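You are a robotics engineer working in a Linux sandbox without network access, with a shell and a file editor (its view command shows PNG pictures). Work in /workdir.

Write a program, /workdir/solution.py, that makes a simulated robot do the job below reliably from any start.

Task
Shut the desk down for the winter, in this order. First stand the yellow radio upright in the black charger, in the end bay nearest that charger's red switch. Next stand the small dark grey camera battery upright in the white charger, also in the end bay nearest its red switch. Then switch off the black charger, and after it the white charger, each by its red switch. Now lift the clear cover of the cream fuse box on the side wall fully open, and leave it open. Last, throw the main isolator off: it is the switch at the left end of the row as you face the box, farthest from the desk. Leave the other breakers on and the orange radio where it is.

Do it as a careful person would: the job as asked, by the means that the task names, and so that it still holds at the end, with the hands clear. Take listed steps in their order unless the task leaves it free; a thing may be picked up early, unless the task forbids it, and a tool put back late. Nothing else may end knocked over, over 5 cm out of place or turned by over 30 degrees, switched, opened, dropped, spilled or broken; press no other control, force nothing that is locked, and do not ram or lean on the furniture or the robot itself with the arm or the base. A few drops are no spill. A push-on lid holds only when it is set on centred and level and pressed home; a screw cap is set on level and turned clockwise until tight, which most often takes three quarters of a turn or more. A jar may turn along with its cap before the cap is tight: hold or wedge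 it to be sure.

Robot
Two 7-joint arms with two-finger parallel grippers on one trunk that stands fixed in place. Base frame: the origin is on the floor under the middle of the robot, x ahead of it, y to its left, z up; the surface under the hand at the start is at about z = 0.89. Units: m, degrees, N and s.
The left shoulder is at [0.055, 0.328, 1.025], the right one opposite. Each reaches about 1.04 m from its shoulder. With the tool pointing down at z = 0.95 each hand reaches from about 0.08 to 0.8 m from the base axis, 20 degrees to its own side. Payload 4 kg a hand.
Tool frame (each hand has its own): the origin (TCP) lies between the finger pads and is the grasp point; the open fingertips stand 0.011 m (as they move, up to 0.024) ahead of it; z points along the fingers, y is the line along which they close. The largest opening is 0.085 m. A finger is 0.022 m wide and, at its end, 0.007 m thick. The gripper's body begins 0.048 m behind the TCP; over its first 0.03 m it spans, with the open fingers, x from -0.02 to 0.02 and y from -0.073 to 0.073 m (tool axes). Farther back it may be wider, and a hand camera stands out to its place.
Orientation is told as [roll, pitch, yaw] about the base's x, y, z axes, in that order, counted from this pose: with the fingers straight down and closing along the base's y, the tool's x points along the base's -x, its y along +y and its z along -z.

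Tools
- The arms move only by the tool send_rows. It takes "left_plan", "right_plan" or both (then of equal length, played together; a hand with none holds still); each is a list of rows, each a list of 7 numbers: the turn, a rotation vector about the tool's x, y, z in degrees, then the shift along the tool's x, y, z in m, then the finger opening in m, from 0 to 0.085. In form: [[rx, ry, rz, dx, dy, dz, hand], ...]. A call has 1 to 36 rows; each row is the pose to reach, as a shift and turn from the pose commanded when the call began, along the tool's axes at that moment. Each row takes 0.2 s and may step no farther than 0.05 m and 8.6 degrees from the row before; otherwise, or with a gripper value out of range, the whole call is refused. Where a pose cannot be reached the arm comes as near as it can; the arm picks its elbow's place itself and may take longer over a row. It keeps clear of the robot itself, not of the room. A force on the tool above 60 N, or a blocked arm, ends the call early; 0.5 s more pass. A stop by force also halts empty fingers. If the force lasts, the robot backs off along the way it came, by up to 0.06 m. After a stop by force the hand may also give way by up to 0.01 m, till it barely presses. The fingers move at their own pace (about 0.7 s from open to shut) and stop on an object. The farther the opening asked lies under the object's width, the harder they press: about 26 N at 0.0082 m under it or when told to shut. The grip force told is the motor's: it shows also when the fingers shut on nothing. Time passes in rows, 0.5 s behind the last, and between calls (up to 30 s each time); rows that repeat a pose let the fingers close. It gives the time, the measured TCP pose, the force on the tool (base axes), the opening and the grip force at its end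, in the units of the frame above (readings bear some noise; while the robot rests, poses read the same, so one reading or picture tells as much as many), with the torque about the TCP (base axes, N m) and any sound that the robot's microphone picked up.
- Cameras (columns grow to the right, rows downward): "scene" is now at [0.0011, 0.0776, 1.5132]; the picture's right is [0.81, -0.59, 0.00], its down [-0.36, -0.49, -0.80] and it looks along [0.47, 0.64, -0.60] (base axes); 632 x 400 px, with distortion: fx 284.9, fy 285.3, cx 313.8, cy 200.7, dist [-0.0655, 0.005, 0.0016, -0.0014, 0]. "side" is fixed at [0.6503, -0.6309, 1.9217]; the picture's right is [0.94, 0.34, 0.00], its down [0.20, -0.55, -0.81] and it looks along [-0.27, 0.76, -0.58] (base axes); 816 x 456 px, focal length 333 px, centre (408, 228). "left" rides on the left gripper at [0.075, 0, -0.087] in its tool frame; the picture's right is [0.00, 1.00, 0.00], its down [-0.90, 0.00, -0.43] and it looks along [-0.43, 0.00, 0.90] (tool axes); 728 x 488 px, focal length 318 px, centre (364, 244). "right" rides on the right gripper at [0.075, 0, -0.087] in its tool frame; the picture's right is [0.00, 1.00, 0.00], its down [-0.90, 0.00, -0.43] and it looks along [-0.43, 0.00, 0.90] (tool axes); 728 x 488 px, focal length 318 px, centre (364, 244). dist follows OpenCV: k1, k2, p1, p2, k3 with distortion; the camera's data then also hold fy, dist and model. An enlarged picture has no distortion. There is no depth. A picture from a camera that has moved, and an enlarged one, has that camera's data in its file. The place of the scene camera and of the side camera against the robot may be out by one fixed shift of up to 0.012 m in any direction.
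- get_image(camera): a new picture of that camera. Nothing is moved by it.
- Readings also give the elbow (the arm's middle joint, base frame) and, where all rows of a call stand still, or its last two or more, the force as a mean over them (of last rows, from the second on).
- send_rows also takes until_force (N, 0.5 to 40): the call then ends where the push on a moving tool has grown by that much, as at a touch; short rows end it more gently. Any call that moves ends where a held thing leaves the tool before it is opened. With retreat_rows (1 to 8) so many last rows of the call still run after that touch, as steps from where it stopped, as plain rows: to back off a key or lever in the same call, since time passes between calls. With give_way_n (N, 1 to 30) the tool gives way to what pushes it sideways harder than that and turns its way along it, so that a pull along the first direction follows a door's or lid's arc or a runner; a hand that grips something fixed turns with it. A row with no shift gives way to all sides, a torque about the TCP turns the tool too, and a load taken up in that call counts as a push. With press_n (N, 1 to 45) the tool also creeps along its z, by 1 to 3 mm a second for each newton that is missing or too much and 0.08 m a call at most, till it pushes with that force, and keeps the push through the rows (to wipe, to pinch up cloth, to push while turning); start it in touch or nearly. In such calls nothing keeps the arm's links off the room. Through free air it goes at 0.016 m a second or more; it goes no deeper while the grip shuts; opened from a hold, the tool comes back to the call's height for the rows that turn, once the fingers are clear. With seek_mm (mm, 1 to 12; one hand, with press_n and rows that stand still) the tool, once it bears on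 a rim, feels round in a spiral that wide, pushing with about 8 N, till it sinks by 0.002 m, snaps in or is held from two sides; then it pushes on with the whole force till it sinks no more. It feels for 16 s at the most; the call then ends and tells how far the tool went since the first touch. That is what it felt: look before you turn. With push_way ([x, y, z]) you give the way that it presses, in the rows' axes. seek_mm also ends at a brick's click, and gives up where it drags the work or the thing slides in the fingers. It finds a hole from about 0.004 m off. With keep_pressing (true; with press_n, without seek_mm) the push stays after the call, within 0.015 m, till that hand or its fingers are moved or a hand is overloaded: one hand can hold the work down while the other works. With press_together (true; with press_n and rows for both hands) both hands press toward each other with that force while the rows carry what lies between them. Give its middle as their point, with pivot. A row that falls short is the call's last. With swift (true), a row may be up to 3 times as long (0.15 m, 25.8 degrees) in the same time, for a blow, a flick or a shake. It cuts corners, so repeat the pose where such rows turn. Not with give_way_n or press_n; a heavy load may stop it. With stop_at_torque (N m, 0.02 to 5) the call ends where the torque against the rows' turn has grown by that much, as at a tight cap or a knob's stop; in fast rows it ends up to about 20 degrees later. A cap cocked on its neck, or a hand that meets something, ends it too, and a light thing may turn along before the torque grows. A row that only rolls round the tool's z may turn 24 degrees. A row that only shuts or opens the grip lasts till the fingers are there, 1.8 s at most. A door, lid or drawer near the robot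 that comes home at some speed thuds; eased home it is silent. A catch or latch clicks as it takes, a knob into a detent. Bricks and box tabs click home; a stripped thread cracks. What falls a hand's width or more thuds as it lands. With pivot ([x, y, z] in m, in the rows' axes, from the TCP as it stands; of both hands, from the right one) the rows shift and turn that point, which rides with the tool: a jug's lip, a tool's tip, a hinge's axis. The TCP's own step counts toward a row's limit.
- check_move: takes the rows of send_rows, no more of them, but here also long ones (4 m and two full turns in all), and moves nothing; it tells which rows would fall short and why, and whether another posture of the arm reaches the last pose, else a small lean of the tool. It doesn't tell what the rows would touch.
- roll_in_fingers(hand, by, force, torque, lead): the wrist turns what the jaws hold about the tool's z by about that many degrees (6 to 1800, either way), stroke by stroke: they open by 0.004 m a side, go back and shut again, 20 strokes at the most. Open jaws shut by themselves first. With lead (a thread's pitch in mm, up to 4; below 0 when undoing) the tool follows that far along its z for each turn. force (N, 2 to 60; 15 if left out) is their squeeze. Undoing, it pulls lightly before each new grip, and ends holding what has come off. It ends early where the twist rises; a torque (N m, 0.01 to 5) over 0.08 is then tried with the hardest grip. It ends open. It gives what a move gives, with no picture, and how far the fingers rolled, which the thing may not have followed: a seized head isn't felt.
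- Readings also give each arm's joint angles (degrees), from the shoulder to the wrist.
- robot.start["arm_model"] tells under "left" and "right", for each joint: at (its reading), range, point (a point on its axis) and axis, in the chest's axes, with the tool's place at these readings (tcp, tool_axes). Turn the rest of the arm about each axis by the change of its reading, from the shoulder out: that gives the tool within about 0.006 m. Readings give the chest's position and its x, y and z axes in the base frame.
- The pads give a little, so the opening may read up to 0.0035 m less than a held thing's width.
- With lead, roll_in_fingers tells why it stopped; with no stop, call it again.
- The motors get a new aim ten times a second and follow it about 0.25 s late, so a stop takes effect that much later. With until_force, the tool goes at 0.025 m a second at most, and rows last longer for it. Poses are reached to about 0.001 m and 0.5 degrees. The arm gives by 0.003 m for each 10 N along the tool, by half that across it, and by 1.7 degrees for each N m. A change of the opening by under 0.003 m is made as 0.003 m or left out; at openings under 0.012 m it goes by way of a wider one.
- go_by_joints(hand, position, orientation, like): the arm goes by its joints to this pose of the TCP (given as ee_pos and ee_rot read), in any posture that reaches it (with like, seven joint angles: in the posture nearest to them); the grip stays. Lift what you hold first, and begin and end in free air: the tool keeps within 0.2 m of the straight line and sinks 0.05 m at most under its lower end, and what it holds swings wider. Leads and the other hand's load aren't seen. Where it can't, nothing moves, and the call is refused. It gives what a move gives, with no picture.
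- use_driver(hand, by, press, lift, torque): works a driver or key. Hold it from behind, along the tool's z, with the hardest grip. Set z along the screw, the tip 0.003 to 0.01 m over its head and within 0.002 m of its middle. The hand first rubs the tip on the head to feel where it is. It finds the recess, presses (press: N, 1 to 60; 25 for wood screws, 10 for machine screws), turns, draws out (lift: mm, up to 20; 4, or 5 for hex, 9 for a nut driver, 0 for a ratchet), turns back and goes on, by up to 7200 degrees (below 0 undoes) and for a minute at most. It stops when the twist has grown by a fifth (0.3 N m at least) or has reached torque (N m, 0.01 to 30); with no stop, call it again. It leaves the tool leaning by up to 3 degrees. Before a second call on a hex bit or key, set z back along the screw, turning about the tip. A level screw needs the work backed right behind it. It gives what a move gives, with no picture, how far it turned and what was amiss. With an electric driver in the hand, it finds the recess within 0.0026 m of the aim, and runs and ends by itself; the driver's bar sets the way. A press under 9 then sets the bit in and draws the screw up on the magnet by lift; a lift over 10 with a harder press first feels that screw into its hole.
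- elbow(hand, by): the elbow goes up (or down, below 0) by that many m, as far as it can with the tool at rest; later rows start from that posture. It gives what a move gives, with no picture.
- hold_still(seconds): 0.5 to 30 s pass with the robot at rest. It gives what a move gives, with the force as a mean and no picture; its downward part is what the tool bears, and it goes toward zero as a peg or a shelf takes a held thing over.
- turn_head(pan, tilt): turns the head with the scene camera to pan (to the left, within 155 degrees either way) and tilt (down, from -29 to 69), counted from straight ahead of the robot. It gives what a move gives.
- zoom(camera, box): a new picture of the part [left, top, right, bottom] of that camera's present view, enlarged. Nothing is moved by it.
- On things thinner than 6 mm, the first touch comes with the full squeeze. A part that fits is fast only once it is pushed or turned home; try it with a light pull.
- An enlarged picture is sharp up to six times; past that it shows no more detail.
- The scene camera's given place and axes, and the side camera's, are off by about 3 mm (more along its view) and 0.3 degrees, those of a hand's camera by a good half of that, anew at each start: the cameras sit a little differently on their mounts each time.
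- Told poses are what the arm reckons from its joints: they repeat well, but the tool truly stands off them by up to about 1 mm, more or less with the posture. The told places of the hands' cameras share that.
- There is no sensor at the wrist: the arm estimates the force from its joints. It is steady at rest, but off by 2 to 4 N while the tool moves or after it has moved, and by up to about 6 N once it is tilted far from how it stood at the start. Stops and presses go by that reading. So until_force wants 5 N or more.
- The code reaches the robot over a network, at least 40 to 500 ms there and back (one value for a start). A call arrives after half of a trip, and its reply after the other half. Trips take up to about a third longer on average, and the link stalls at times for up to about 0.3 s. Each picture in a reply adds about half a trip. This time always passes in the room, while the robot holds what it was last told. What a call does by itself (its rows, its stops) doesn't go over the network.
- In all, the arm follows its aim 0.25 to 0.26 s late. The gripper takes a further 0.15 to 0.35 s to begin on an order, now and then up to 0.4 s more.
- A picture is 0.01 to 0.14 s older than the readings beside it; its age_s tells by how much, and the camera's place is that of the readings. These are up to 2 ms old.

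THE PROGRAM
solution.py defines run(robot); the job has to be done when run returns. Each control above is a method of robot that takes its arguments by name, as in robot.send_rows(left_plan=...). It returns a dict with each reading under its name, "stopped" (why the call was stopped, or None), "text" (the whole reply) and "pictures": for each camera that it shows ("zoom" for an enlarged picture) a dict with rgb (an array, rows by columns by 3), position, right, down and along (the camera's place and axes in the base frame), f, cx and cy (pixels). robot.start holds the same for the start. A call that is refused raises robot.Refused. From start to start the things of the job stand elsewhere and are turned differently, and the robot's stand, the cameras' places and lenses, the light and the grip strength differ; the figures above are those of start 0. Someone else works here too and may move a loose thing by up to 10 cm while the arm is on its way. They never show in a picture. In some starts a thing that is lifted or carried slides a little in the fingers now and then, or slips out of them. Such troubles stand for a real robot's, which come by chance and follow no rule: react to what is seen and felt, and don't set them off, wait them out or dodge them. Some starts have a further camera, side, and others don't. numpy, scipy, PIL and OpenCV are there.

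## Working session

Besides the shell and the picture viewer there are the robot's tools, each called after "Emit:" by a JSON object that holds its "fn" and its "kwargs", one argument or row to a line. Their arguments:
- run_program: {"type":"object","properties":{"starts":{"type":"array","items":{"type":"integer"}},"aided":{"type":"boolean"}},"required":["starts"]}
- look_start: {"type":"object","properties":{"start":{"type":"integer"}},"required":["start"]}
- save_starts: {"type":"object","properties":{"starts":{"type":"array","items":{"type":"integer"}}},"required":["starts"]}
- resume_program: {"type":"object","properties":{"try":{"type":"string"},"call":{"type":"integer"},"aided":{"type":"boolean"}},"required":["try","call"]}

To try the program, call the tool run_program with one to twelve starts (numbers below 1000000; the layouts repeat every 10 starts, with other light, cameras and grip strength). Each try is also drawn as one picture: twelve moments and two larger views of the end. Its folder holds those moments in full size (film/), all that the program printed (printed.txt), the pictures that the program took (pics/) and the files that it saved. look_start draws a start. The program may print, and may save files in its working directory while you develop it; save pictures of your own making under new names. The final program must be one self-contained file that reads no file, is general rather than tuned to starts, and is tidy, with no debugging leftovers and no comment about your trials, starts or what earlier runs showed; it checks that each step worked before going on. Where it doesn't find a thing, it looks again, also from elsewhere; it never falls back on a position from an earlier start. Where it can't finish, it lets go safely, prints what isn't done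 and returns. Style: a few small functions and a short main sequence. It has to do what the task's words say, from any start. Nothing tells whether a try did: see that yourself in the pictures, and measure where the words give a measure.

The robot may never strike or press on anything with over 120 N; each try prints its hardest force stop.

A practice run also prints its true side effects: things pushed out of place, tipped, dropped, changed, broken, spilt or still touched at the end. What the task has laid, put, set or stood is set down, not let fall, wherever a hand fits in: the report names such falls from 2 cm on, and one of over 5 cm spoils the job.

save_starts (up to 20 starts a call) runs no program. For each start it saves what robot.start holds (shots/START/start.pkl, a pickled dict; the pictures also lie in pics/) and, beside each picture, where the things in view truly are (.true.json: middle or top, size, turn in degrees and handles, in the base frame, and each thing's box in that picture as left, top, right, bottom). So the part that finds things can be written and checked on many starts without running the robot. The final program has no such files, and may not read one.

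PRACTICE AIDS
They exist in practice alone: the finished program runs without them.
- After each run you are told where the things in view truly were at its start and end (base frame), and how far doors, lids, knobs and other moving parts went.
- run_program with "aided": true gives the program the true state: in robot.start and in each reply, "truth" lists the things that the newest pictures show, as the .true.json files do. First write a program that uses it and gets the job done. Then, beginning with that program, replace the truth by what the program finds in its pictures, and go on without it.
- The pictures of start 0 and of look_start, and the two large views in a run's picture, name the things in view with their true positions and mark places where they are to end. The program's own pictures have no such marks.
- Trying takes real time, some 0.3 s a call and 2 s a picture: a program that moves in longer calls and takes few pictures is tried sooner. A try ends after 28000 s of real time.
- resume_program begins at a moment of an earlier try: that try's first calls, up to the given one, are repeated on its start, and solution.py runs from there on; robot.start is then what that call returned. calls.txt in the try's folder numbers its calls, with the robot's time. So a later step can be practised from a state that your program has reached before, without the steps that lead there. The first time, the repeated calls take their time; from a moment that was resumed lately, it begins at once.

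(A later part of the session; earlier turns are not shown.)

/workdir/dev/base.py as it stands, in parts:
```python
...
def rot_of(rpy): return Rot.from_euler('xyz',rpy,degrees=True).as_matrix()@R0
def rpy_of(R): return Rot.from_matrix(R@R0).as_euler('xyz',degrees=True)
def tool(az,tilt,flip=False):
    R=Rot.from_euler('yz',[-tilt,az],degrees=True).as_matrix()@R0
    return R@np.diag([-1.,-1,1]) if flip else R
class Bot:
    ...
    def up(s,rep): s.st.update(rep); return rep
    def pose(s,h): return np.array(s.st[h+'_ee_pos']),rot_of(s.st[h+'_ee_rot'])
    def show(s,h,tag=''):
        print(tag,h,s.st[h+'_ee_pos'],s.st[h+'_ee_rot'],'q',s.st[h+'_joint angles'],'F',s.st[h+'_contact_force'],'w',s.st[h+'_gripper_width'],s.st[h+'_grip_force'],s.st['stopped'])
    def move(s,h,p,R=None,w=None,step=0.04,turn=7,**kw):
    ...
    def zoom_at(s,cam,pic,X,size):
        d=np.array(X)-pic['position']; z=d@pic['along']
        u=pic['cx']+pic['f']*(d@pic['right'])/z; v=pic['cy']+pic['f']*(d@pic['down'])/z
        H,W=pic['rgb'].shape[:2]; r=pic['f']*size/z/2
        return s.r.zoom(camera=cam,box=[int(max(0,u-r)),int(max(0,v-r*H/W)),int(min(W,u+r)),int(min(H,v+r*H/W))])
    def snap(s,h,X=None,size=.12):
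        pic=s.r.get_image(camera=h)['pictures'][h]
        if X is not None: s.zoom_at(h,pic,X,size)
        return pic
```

View /workdir/v/a.png

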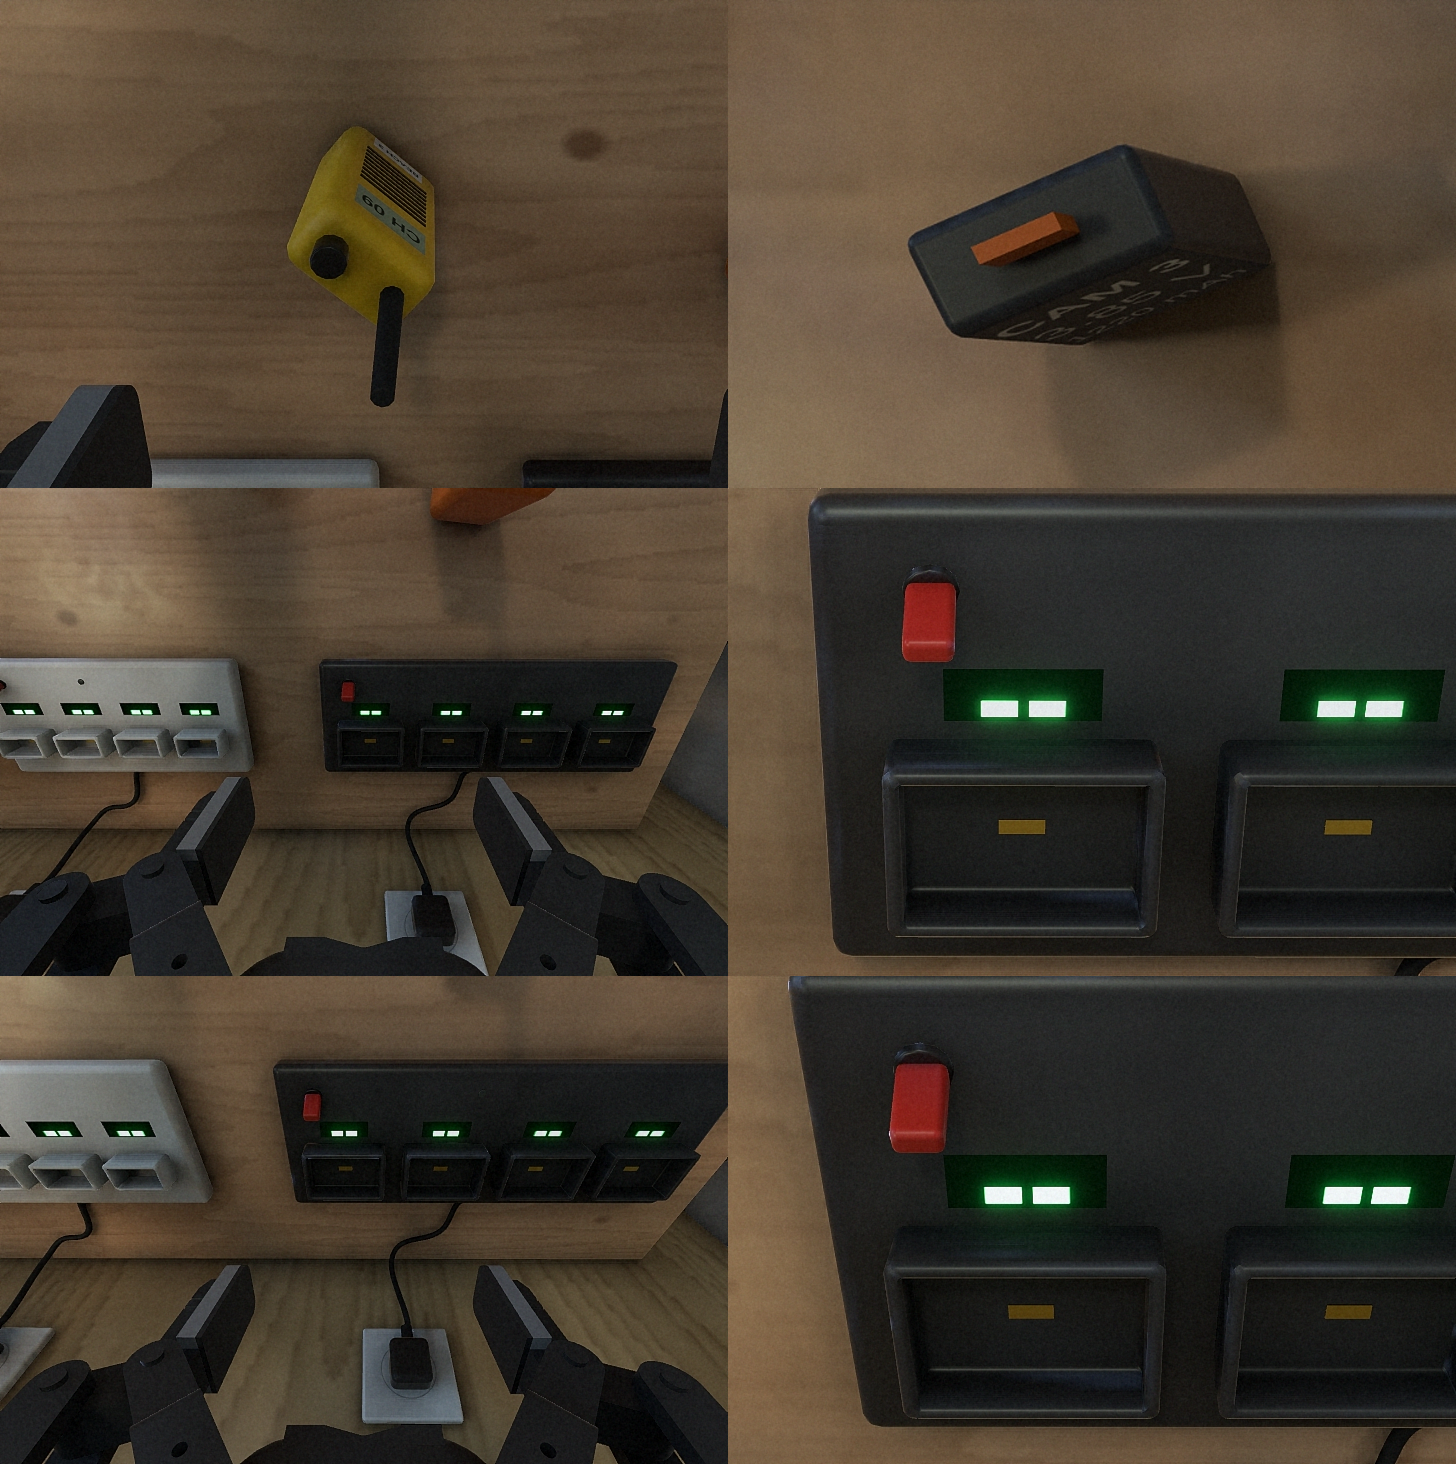

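View /workdir/v/b.png

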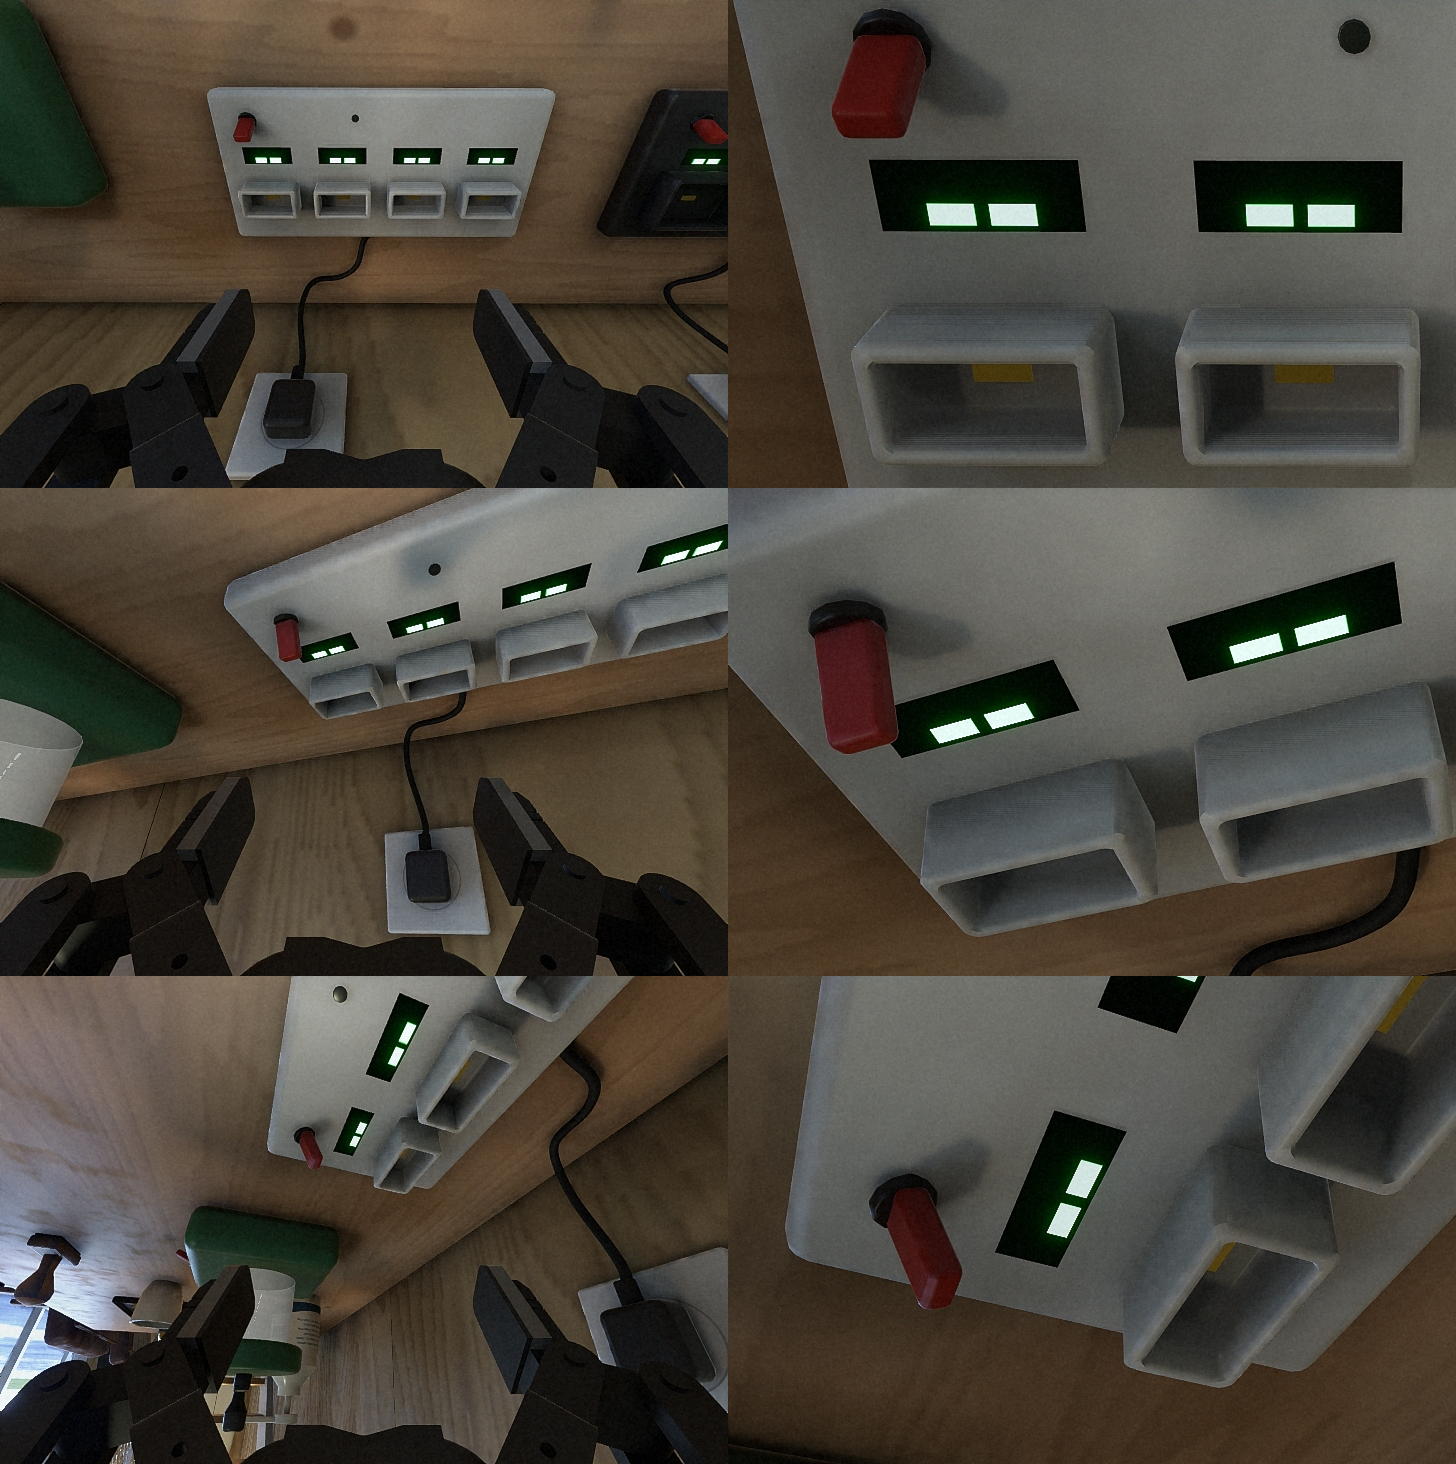

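View /workdir/v/c.png

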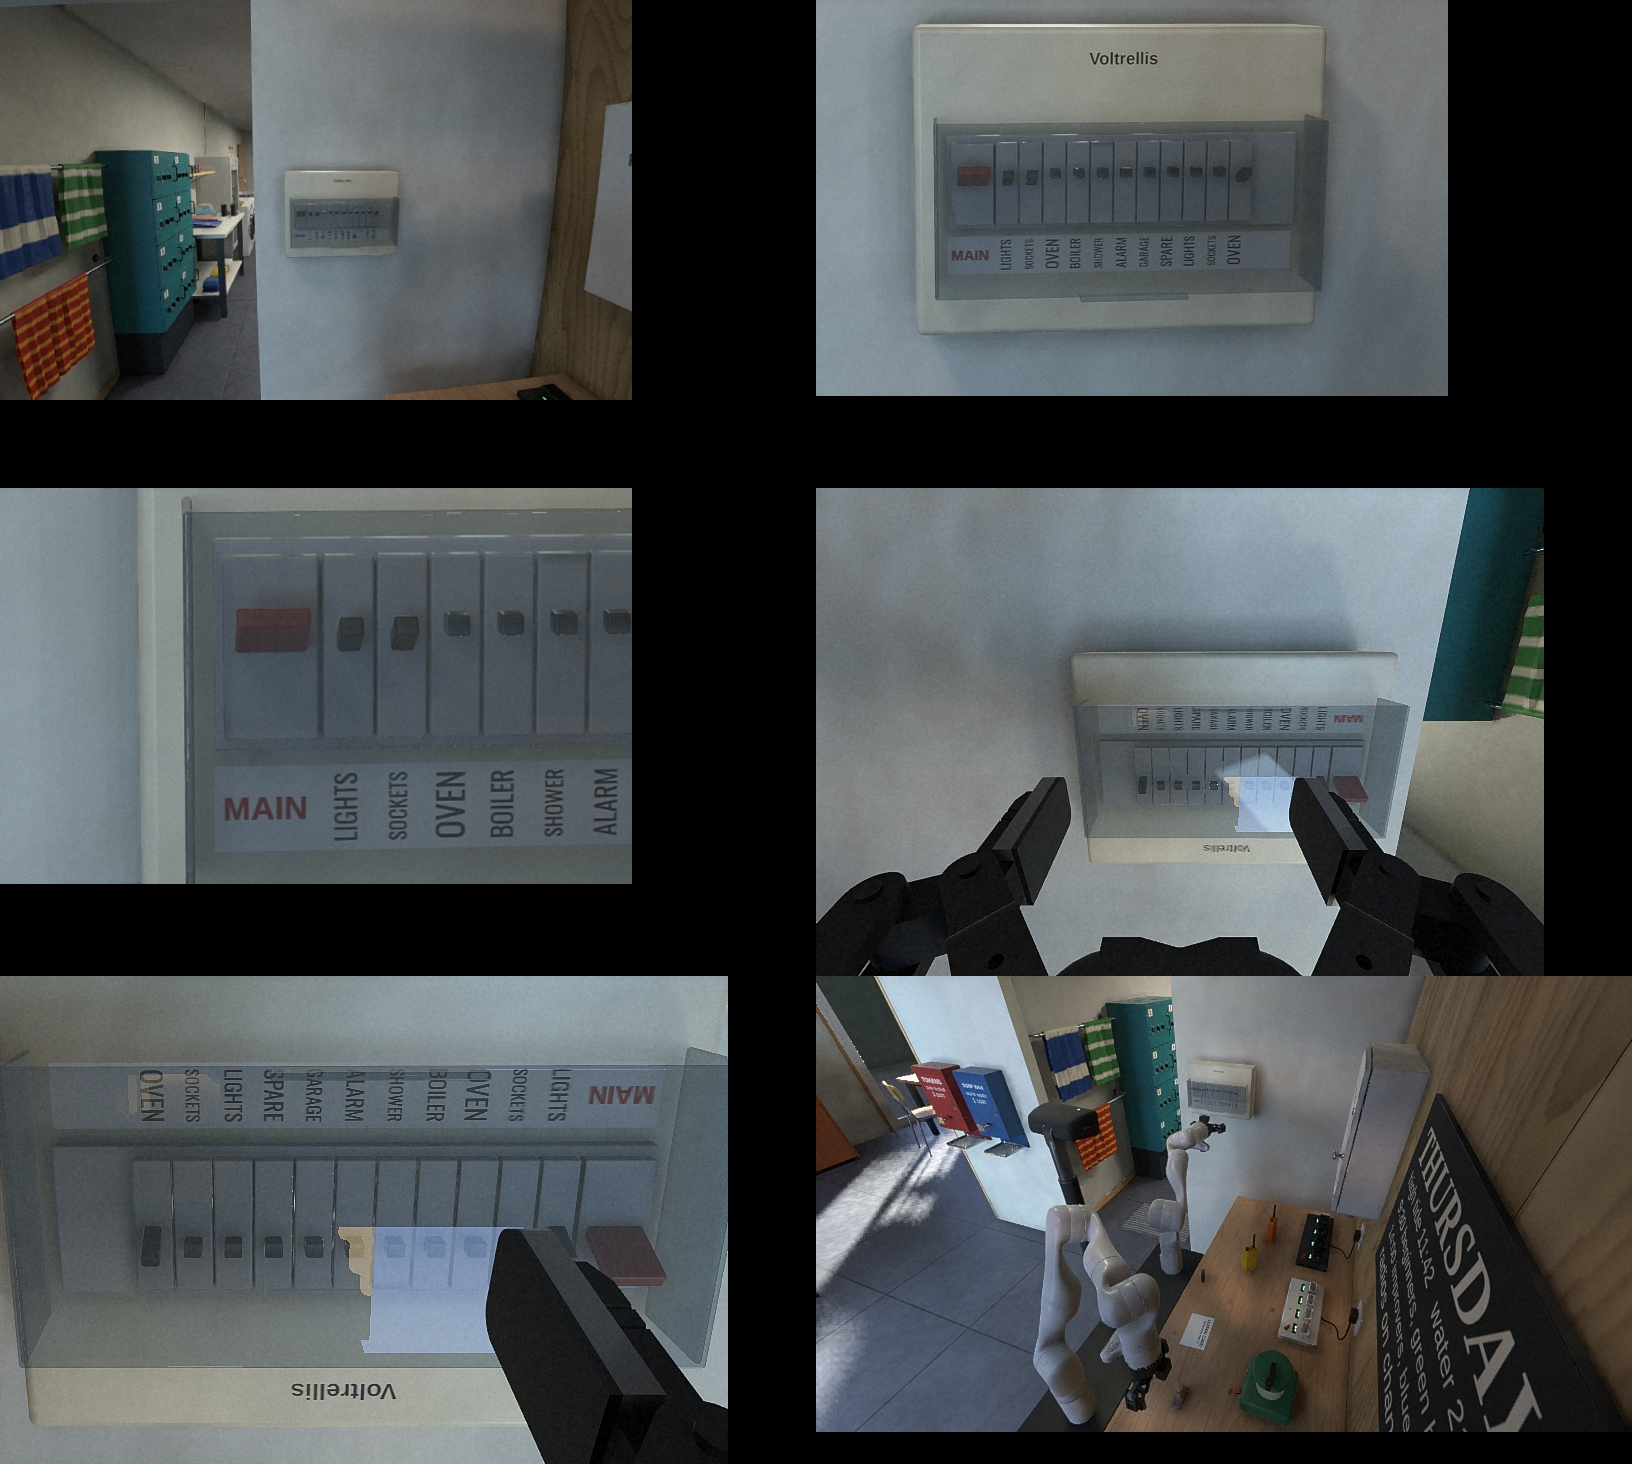

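```bash
cd /workdir; cat > dev/tri.py <<'EOF'
import json,cv2,numpy as np
np.set_printoptions(precision=4,suppress=True,linewidth=160)
def load(path):
    path=path.replace('.png','')
    p=json.load(open(path+'.json')); p={k:(np.array(v) if isinstance(v,list) else v) for k,v in p.items()}
    p['rgb']=cv2.imread(path+'.png')[:,:,::-1].copy(); return p
def ray(p,u,v):
    d=p['along']+p['right']*(u-p['cx'])/p['f']+p['down']*(v-p['cy'])/p['f']; return d/np.linalg.norm(d)
def tri(*obs):
    A=np.zeros((3,3));b=np.zeros(3)
    for p,u,v in obs:
        d=ray(p,u,v);M=np.eye(3)-np.outer(d,d);A+=M;b+=M@p['position']
    X=np.linalg.solve(A,b)
    return X,np.array([np.linalg.norm(np.cross(X-p['position'],ray(p,u,v)))*1000 for p,u,v in obs]).round(2)
def onp(p,u,v,val,ax=2):
    d=ray(p,u,v); return p['position']+d*(val-p['position'][ax])/d[ax]
def proj(p,X):
    d=np.array(X)-p['position']; z=d@p['along']; return np.stack([p['cx']+p['f']*(d@p['right'])/z,p['cy']+p['f']*(d@p['down'])/z],-1)
EOF
cat > dev/m1.py <<'EOF'
from tri import *
P='/workdir/runs/002_start0/pics/'
L=lambda n:load(P+n)
def leds(p):
    a=p['rgb'].astype(int); m=((a[...,1]>200)&(a[...,0]>150)).astype(np.uint8)
    n,l,s,c=cv2.connectedComponentsWithStats(m); return [(c[i].round(1),s[i,4]) for i in range(1,n) if s[i,4]>15]
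for n in['008_left','012_left','016_left','009_zoom','013_zoom','017_zoom','020_zoom','023_zoom']:
    p=L(n); print(n,p['rgb'].max((0,1)))
    for c,a in leds(p): print('   ',c,a,onp(p,*c,0.9125))
a,b,c=L('017_zoom'),L('020_zoom'),L('023_zoom')
print('led',tri((a,223.5,214),(b,226.5,242),(c,336,245)))
print('collar top outer far-switch', tri((a,141,464),(b,240,449),(c,498,413)))
print('inner corner near-switch', tri((a,139,363),(b,207,406),(c,413,387)))
print('inner corner near-other', tri((a,378,363),(b,391,358),(c,498,266)))
print('inner corner far-other', tri((a,358,448),(b,414,409),(c,594,283)))
print('tip',tri((a,143,128),(b,131,252),(c,214,312)))
print('base',tri((a,164,38),(b,121,135),(c,176,224)))
EOF
cd dev; python3 m1.py
```

```text
008_left [252 255 255]
    [ 17.9 223.5] 35 [0.6645 0.0717 0.9125]
    [ 29.  223.5] 36 [0.6645 0.0834 0.9125]
    [ 76.6 223.5] 35 [0.6646 0.1334 0.9125]
    [ 87.9 223.5] 37 [0.6646 0.1453 0.9125]
    [135.4 223.5] 35 [0.6648 0.1952 0.9125]
    [146.5 223.5] 36 [0.6648 0.2069 0.9125]
    [194.1 223.5] 33 [0.6649 0.257  0.9125]
    [205.4 223.6] 33 [0.665  0.2688 0.9125]
    [364.6 224.1] 25 [0.666  0.4363 0.9125]
    [376.1 224.2] 30 [0.6661 0.4484 0.9125]
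    [445.  224.5] 36 [0.6666 0.521  0.9125]
    [456.2 224.5] 36 [0.6667 0.5328 0.9125]
    [525.6 224.5] 35 [0.6668 0.606  0.9125]
    [537.1 224.5] 37 [0.6669 0.6181 0.9125]
    [606.4 224.5] 35 [0.667  0.6912 0.9125]
    [617.5 224.5] 36 [0.6671 0.7029 0.9125]
012_left [245 255 249]
    [ 50.3 157. ] 54 [0.6654 0.1959 0.9125]
    [ 64.2 157. ] 57 [0.6654 0.2076 0.9125]
    [123.6 157. ] 53 [0.6656 0.2576 0.9125]
    [137.5 157. ] 58 [0.6656 0.2693 0.9125]
    [336.9 157. ] 56 [0.6661 0.4365 0.9125]
    [351. 157.] 55 [0.6662 0.4483 0.9125]
    [438.2 156.9] 57 [0.6663 0.5212 0.9125]
    [452.7 157. ] 54 [0.6664 0.5333 0.9125]
    [540.3 157. ] 56 [0.6666 0.6064 0.9125]
    [554.4 157. ] 57 [0.6667 0.6182 0.9125]
    [642.4 157. ] 55 [0.6669 0.6915 0.9125]
    [656.7 157. ] 56 [0.6669 0.7034 0.9125]
016_left [255 255 255]
    [260.9 160. ] 56 [0.6663 0.071  0.9125]
    [275. 160.] 55 [0.6663 0.0828 0.9125]
    [335. 160.] 55 [0.6663 0.1328 0.9125]
    [349. 160.] 55 [0.6663 0.1445 0.9125]
    [409.1 160. ] 56 [0.6663 0.1946 0.9125]
    [423.8 160. ] 55 [0.6663 0.2069 0.9125]
    [483.6 160. ] 55 [0.6663 0.2567 0.9125]
    [497.8 160. ] 55 [0.6663 0.2686 0.9125]
    [698.3 161. ] 56 [0.6672 0.4363 0.9125]
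    [712.5 161. ] 58 [0.6672 0.4481 0.9125]
009_zoom [234 255 242]
    [271.  220.5] 592 [0.6664 0.4364 0.9125]
    [318.8 220.4] 585 [0.6664 0.4485 0.9125]
    [608.1 220.5] 593 [0.6666 0.5214 0.9125]
    [655.7 220.5] 587 [0.6667 0.5334 0.9125]
013_zoom [253 255 255]
    [274.9 218.9] 632 [0.6663 0.4367 0.9125]
    [322.9 219. ] 627 [0.6664 0.4488 0.9125]
    [614.2 219. ] 633 [0.6666 0.5216 0.9125]
    [662.2 219. ] 626 [0.6666 0.5336 0.9125]
017_zoom [239 255 248]
    [223.3 214. ] 983 [0.6663 0.0712 0.9125]
    [284.9 214.5] 1023 [0.6664 0.0832 0.9125]
    [541.2 214.9] 980 [0.6665 0.1331 0.9125]
    [603.  215.3] 1003 [0.6665 0.1452 0.9125]
020_zoom [255 255 255]
    [593.3 142.1] 957 [0.6668 0.1449 0.9125]
    [527.9 159.9] 905 [0.6667 0.1329 0.9125]
    [280.5 227.7] 716 [0.6666 0.083  0.9125]
    [226.4 242.5] 684 [0.6665 0.071  0.9125]
023_zoom [240 255 246]
    [461.6   1.5] 60 [0.6679 0.129  0.9125]
    [355.5 202.6] 777 [0.6666 0.0833 0.9125]
    [335.5 243.8] 673 [0.6666 0.0714 0.9125]
led (array([0.6666, 0.0711, 0.9124]), array([0.26, 0.09, 0.3 ]))
collar top outer far-switch (array([0.7112, 0.0527, 0.9317]), array([0.45, 0.38, 0.12]))
inner corner near-switch (array([0.6887, 0.057 , 0.9338]), array([0.41, 1.04, 0.8 ]))
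inner corner near-other (array([0.6868, 0.1009, 0.9359]), array([2.35, 1.96, 0.89]))
inner corner far-other (array([0.7081, 0.0968, 0.932 ]), array([0.98, 0.77, 0.83]))
tip (array([0.6445, 0.0656, 0.9321]), array([0.74, 0.75, 0.21]))
base (array([0.6346, 0.0663, 0.9132]), array([0.9 , 0.31, 0.64]))
```

```bash
cd /workdir/dev; cat > kin.py <<'EOF'
import numpy as np
from scipy.spatial.transform import Rotation as Rot
class Chain:
    def __init__(s,start,hand):
        m=start['arm_model'][hand]; C=np.array(start['chest axes']).T; o=np.array(start['chest position'])
        s.at=np.radians(m['at']); s.lo,s.hi=np.radians(m['range']).T
        s.pt=np.array(m['point'])@C.T+o; ax=np.array(m['axis'])@C.T; s.ax=ax/np.linalg.norm(ax,axis=1)[:,None]
        s.tcp=C@m['tcp']+o; s.R=C@np.array(m['tool_axes']).T
        s.K=np.array([np.cross(np.eye(3),a) for a in s.ax])
    def fk(s,q):
        n=len(q); R=np.tile(np.eye(3),(n,1,1)); t=np.zeros((n,3)); P=[];A=[]
        for i in range(7):
            d=(q[:,i]-s.at[i])[:,None,None]
            p=R@s.pt[i]+t; P.append(p); A.append(R@s.ax[i])
            R=R@(np.eye(3)+np.sin(d)*s.K[i]+(1-np.cos(d))*(s.K[i]@s.K[i])); t=p-R@s.pt[i]
        return R@s.tcp+t,R@s.R,np.stack(P,1),np.stack(A,1)
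    def ik(s,q,p,R,it=10,wr=0.3):
        q=q.copy()
        for _ in range(it):
            t,Q,P,A=s.fk(q)
            e=np.c_[p-t,wr*Rot.from_matrix(R@Q.transpose(0,2,1)).as_rotvec()]
            J=np.concatenate([np.cross(A,t[:,None]-P),wr*A],2)
            for k in range(2):
                dq=(J@np.linalg.solve(J.transpose(0,2,1)@J+1e-4*np.eye(6),e[...,None]))[...,0]
                J=J*~(((q<=s.lo)&(dq<0))|((q>=s.hi)&(dq>0)))[...,None]
            q=np.clip(q+dq,s.lo,s.hi)
        return q,np.linalg.norm(e,axis=1)
EOF
cat > t1.py <<'EOF'
from kin import *; from base import *; from tri import *
s=pickle.load(open('../shots/0/start.pkl','rb')); c=Chain(s,'left')
print(c.fk(np.zeros((1,7)))); print(Chain(s,'right').fk(np.zeros((1,7))))
log=[([0.3738, 0.3356, 1.2007],[0,-.2,0],[-111.2, -13.6, -85.7, 76.0, -14.1, 104.4, -158.0]),([.5,.4,1.2],[0,0,0],None),
([0.615, 0.436, 1.1364],[0.1, -0.1, 0.0],[-175.6, -47.6, -105.0, 32.5, -53.7, 117.6, -148.5]),
([0.6421, 0.4606, 1.0967],[-0.2, -15.4, -0.1],[-165.7, -44.3, -101.0, 59.5, -56.3, 93.7, -135.2]),
([0.6686, 0.1572, 1.0961],[0.0, -6.7, 0.1],[-149.2, -59.2, -75.4, 30.3, -85.6, 116.8, -175.4]),
([0.6371, 0.1117, 1.0279],[0.4, -34.9, -20.4],[-117.2, -63.2, -72.7, 92.1, -90.4, 84.3, -124.8]),
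([0.6579, 0.1128, 1.029],[0.0, -35.2, -69.8],[-143.0, -56.4, -95.2, 70.9, -91.7, 103.3, -82.0]),
([0.45,0.2,1.2],[0,0,0],None),([0.45,0.1,1.2],[0,0,0],None),([0.3,0.5,1.3],[0,-40,60],None),
([0.1501, 0.6507, 1.3505],[1.6, -79.9, 88.0],[-122.7, -48.7, -17.1, 117.4, -44.5, 34.1, -150.2])]
q=c.at[None]
for p,r,qq in log:
    t,Q,_,_=c.fk(q); R=rot_of(r); rv=Rot.from_matrix(Q[0].T@R).as_rotvec()
    for a in np.linspace(0,1,20)[1:]:
        q,e=c.ik(q,t+(p-t)*a,(Q[0]@Rot.from_rotvec(rv*a).as_matrix())[None],3)
    print(np.degrees(q[0]).round(1),qq,e)
    if qq: q=np.radians([qq]); print('   fk err',c.fk(q)[0][0]-p)
EOF
python3 t1.py
```

```text
(array([[0.0598, 0.3286, 2.0694]]), array([[[-1.,  0.,  0.],
        [-0., -1., -0.],
        [ 0., -0.,  1.]]]), array([[[0.0599, 0.3298, 0.8964],
        [0.0599, 0.3351, 1.0248],
        [0.0598, 0.3416, 1.2352],
        [0.0599, 0.3352, 1.4456],
        [0.0599, 0.3288, 1.654 ],
        [0.0599, 0.3287, 1.7599],
        [0.0598, 0.3285, 1.9273]]]), array([[[ 0.    ,  0.    , -1.    ],
        [ 0.    ,  1.    ,  0.    ],
        [-0.    ,  0.0001,  1.    ],
        [ 0.0001,  1.    ,  0.    ],
        [-0.0001, -0.0001,  1.    ],
        [ 0.    ,  1.    ,  0.0001],
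        [ 0.    , -0.    ,  1.    ]]]))
(array([[ 0.0597, -0.3288,  2.0694]]), array([[[-1.    , -0.    , -0.    ],
        [ 0.    , -1.    ,  0.0001],
        [-0.0001,  0.0001,  1.    ]]]), array([[[ 0.0599, -0.3302,  0.8964],
        [ 0.0599, -0.3356,  1.0248],
        [ 0.0599, -0.342 ,  1.2352],
        [ 0.0599, -0.3356,  1.4456],
        [ 0.0598, -0.3292,  1.654 ],
        [ 0.0598, -0.329 ,  1.7599],
        [ 0.0598, -0.3288,  1.9274]]]), array([[[ 0.    ,  0.    ,  1.    ],
        [ 0.0001,  1.    ,  0.    ],
        [ 0.    , -0.0001, -1.    ],
        [ 0.0001,  1.    , -0.0001],
        [ 0.0001, -0.    , -1.    ],
        [ 0.0001,  1.    , -0.    ],
        [ 0.    , -0.0001, -1.    ]]]))
[-111.5  -13.7  -85.9   75.9  -14.2  104.5 -158. ] [-111.2, -13.6, -85.7, 76.0, -14.1, 104.4, -158.0] [0.]
   fk err [-0.0004  0.0002 -0.0001]
[-159.2  -30.8 -106.7   52.   -32.6  114.3 -144.8] None [0.]
[-175.   -47.4 -104.9   33.5  -53.2  117.  -148.1] [-175.6, -47.6, -105.0, 32.5, -53.7, 117.6, -148.5] [0.0018]
   fk err [-0.0002 -0.     -0.0001]
[-165.8  -44.2 -101.4   59.5  -56.1   93.6 -135.3] [-165.7, -44.3, -101.0, 59.5, -56.3, 93.7, -135.2] [0.]
   fk err [-0.0004  0.0005  0.0001]
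[-148.4  -56.5  -86.6   31.3  -74.3  113.  -175. ] [-149.2, -59.2, -75.4, 30.3, -85.6, 116.8, -175.4] [0.0052]
   fk err [ 0.      0.0002 -0.0007]
[-119.1  -68.1  -66.7   92.1  -95.3   91.2 -125.3] [-117.2, -63.2, -72.7, 92.1, -90.4, 84.3, -124.8] [0.]
   fk err [-0.0005 -0.0008  0.0001]
[-142.8  -58.2  -91.8   70.8  -94.5  105.7  -82.4] [-143.0, -56.4, -95.2, 70.9, -91.7, 103.3, -82.0] [0.]
   fk err [-0.0005 -0.0009 -0.0001]
[-122.5  -33.9  -86.    59.6  -38.7  117.  -162.7] None [0.0001]
[-115.7  -37.1  -87.8   55.   -43.9  117.  -175. ] None [0.0131]
[ -97.7  -34.9  -26.3   87.9  -21.4   83.  -175. ] None [0.]
[-109.9  -45.6  -18.3  117.3  -20.9   26.6 -172.5] [-122.7, -48.7, -17.1, 117.4, -44.5, 34.1, -150.2] [0.]
   fk err [ 0.0001 -0.0002 -0.0006]
```

```bash
cd /workdir; cat dev/base.py dev/kin.py > solution.py; cat >> solution.py <<'EOF'
def solve(c,p,R,q0):
    rng=np.random.default_rng(0); q=rng.uniform(c.lo,c.hi,(60,7))
    q,e=c.ik(q,np.array(p),R,1)
    for _ in range(80):
        q1,e=c.ik(q,np.array(p),R,1); d=q1-q; q=q+d*np.minimum(1,0.3/np.abs(d).max(1).clip(1e-9))[:,None]
    el=c.fk(q)[2][:,3,2]
    ok=(e<1e-3)&(el>1.15)&(np.minimum(q-c.lo,c.hi-q).min(1)>0.05)
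    cost=np.where(ok,np.abs(q-q0).sum(1),1e9); return q[cost.argmin()],ok.any()
def goj(b,c,h,p,R):
    q,ok=solve(c,p,R,np.radians(b.st[h+'_joint angles'])); t0=b.st['clock']
    try:
        r=b.up(b.r.go_by_joints(hand=h,position=list(map(float,p)),orientation=list(map(float,rpy_of(R))),like=list(map(float,np.degrees(q)))))
        print('goj',ok,np.degrees(q).round(1),r['clock']-t0); b.show(h)
    except b.r.Refused as e: print('refused',e)
def lookj(b,c,h,target,dist,az,tilt,flip=False,ang=12):
    R=tool(az,tilt,flip); a=np.radians(ang); d=R@np.array([-np.sin(a),0,np.cos(a)])
    goj(b,c,h,np.array(target)-d*dist-R@CAM,R)
def head(b,X,size):
    d=np.array(X)-[0,0,1.51]
    b.up(b.r.turn_head(pan=float(np.degrees(np.arctan2(d[1],d[0]))),tilt=float(np.degrees(np.arctan2(-d[2],np.hypot(*d[:2]))))))
    pic=b.r.get_image(camera='scene')['pictures']['scene']; b.zoom_at('scene',pic,X,size)
def run(robot):
    b=Bot(robot); h='left'; c=Chain(robot.start,h); cr=Chain(robot.start,'right')
    b.move(h,[0.3737,0.3357,1.2])
    lookj(b,c,h,[0.435,0.308,0.98],0.25,49-90,55); b.snap(h,[0.435,0.308,0.98],.34)
    lookj(b,c,h,[0.435,0.308,0.98],0.25,40,55); b.snap(h,[0.435,0.308,0.98],.34)
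    lookj(b,c,h,[0.278,0.19,0.911],0.18,-40,40); b.snap(h,[0.278,0.19,0.911],.09)
    b.move(h,[0.3,0.2,1.15])
    lookj(b,c,h,[0.68,0.44,0.92],0.18,40,45); b.snap(h,[0.68,0.44,0.92],.14)
    lookj(b,c,h,[0.65,0.35,1.2],0.45,20,60); b.snap(h)
    lookj(b,c,h,[0.1,0.83,1.38],0.3,50,100); b.snap(h,[0.1,0.83,1.38],.25)
    lookj(b,c,h,[0.1,0.83,1.36],0.25,90,135); b.snap(h,[0.1,0.83,1.36],.18)
    lookj(b,c,h,[0.0,0.83,1.42],0.25,125,80); b.snap(h,[0.0,0.83,1.42],.18)
    lookj(b,c,h,[0.0,0.83,1.42],0.25,80,60); b.snap(h,[0.0,0.83,1.42],.18)
    head(b,[0.7,0.45,1.3],1.0)
    head(b,[0.63,-0.15,1.0],0.6)
    goj(b,cr,'right',[0.55,0.0,1.4],tool(90,90)); head(b,[0.55,-0.12,1.4],0.45)
    goj(b,cr,'right',[0.55,0.0,1.4],tool(90,90)@Rot.from_euler('z',90,degrees=True).as_matrix()); head(b,[0.55,-0.12,1.4],0.45)
    b.move('right',[0.55,0,1.4],w=0.0); head(b,[0.55,-0.08,1.4],0.3); b.snap('right'); b.show('right')
    b.move('right',[0.55,0,1.4],w=0.034); b.snap('right'); b.show('right')
    b.move('right',[0.55,0,1.4],w=0.056); b.snap('right'); b.show('right')
EOF
```

```text
(no output)
```

Emit:
{"fn": "run_program", "kwargs": {
  "starts": [10]
}}

```text
start 10: the program crashed; ended at 16 s after 10 calls; force stops 0; side effects: none; picture: runs/003_start10/film.png
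truly, at the start (base frame, m): beach radio middle [0.435, 0.308, 0.982], turned -131.0 degrees; radio charger slot four top [0.698, 0.443, 0.915], turned -90.0 degrees; camera battery middle [0.278, 0.19, 0.911], turned 109.0 degrees; camera battery charger slot four top [0.698, 0.077, 0.915], turned -90.0 degrees; radio charger switch middle [0.639, 0.42, 0.922], turned to 50.0 degrees (shut 0.0, open 50.0); camera battery charger switch middle [0.639, 0.066, 0.922], turned to 50.0 degrees (shut 0.0, open 50.0); fuse box cover middle [0.1, 0.825, 1.407], turned to -0.0 degrees (shut 0.0, open 100.0); fuse box main breaker middle [-0.016, 0.841, 1.431], turned to 28.0 degrees (shut -28.0, open 28.0); rubber stamp middle [0.388, -0.25, 0.929], turned -90.0 degrees; small pot for sun cream middle [0.488, -0.38, 0.923], turned 61.0 degrees; beach radio middle [0.478, 0.52, 0.982], turned -95.0 degrees; lantern crank middle [0.628, -0.194, 1.061], turned to 0.0 degrees (shut 0.0, open 360.0); brass token middle [0.412, -0.52, 0.895], turned -91.0 degrees; brass token middle [0.449, -0.52, 0.895], turned -88.0 degrees; brass token middle [0.485, -0.52, 0.895], turned -94.0 degrees; brass token middle [0.413, -0.556, 0.895], turned -89.0 degrees
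truly, at the end (base frame, m): beach radio middle [0.435, 0.308, 0.982], turned -131.0 degrees; radio charger slot four top [0.698, 0.443, 0.915], turned -90.0 degrees; camera battery middle [0.278, 0.19, 0.911], turned 109.0 degrees; camera battery charger slot four top [0.698, 0.077, 0.915], turned -90.0 degrees; radio charger switch middle [0.639, 0.42, 0.922], turned to 50.0 degrees (shut 0.0, open 50.0); camera battery charger switch middle [0.639, 0.066, 0.922], turned to 50.0 degrees (shut 0.0, open 50.0); fuse box cover middle [0.1, 0.825, 1.407], turned to -0.0 degrees (shut 0.0, open 100.0); fuse box main breaker middle [-0.016, 0.841, 1.431], turned to 28.0 degrees (shut -28.0, open 28.0); rubber stamp middle [0.388, -0.25, 0.929], turned -90.0 degrees; small pot for sun cream middle [0.488, -0.38, 0.923], turned 61.0 degrees; lantern crank middle [0.628, -0.194, 1.061], turned to 0.0 degrees (shut 0.0, open 360.0); brass token middle [0.412, -0.52, 0.895], turned -91.0 degrees; brass token middle [0.449, -0.52, 0.895], turned -88.0 degrees; brass token middle [0.485, -0.52, 0.895], turned -94.0 degrees; brass token middle [0.413, -0.556, 0.895], turned -89.0 degrees; brass token middle [0.449, -0.556, 0.895], turned -87.0 degrees
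truly, parts that move: radio charger switch turns from 0 (shut) to 50 (open) degrees: 50 at the start, 50 to 50 on the way, 50 at the end; camera battery charger switch turns from 0 (shut) to 50 (open) degrees: 50 at the start, 50 to 50 on the way, 50 at the end; fuse box cover turns from 0 (shut) to 100 (open) degrees: -0 at the start, -0 to -0 on the way, -0 at the end; fuse box main breaker turns from -28 (shut) to 28 (open) degrees: 28 at the start, 28 to 28 on the way, 28 at the end; lantern crank turns from 0 (shut) to 360 (open) degrees: 0 at the start, 0 to 0 on the way, 0 at the end; lantern switch turns from 0 (shut) to 50 (open) degrees: -0 at the start, -0 to -0 on the way, -0 at the end
goj True [-167.2  -25.6  -72.7  125.7  -54.1  113.4  -30.2] 7.199999999999999
 left [0.3475, 0.3843, 1.0895] [-0.1, -55.0, -41.0] q [-165.7, -22.8, -74.0, 125.5, -54.1, 110.4, -32.5] F [0.4, -2.4, -0.4] w 0.0851 0.0 None
goj True [ -72.    -4.2 -135.3  121.3   51.3   79.1   55.6] 6.800000000000001
 left [0.3461, 0.2332, 1.089] [0.2, -55.2, 39.7] q [-68.9, -4.7, -132.1, 121.4, 51.1, 78.8, 55.8] F [2.3, -0.4, -2.2] w 0.0851 0.1 None
refused it found no way there; nothing moved
Traceback (most recent call last):
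  File "solution.py", line 91, in run
    lookj(b,c,h,[0.278,0.19,0.911],0.18,-40,40); b.snap(h,[0.278,0.19,0.911],.09)
                                                 ~~~~~~^^^^^^^^^^^^^^^^^^^^^^^^^^
  File "solution.py", line 36, in snap
    if X is not None: s.zoom_at(h,pic,X,size)
                      ~~~~~~~~~^^^^^^^^^^^^^^
  File "solution.py", line 33, in zoom_at
    return s.r.zoom(camera=cam,box=[int(max(0,u-r)),int(max(0,v-r*H/W)),int(min(W,u+r)),int(min(H,v+r*H/W))])
           ~~~~~~~~^^^^^^^^^^^^^^^^^^^^^^^^^^^^^^^^^^^^^^^^^^^^^^^^^^^^^^^^^^^^^^^^^^^^^^^^^^^^^^^^^^^^^^^^^^
Refused: -425 is not a number from 0 to 488
```

```bash
cd /workdir; python3 - <<'EOF'
s=open('solution.py').read()
s=s.replace("        return s.r.zoom(","        if not(0<u<W and 0<v<H): return\n        return s.r.zoom(")
s=s.replace("print('refused',e)","print('refused',e,ok,np.degrees(q).round(1))")
s=s.replace("    lookj(b,c,h,[0.278,0.19,0.911],0.18,-40,40); b.snap(h,[0.278,0.19,0.911],.09)\n    b.move(h,[0.3,0.2,1.15])\n","    lookj(b,c,h,[0.278,0.19,0.911],0.18,120,30); b.snap(h,[0.278,0.19,0.911],.09)\n    b.move(h,b.pose(h)[0]+[0,0,.15])\n")
open('solution.py','w').write(s)
s=open('dev/base.py').read()
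s=s.replace("        return s.r.zoom(","        if not(0<u<W and 0<v<H): return\n        return s.r.zoom(")
open('dev/base.py','w').write(s)
EOF
```

```text
(no output)
```

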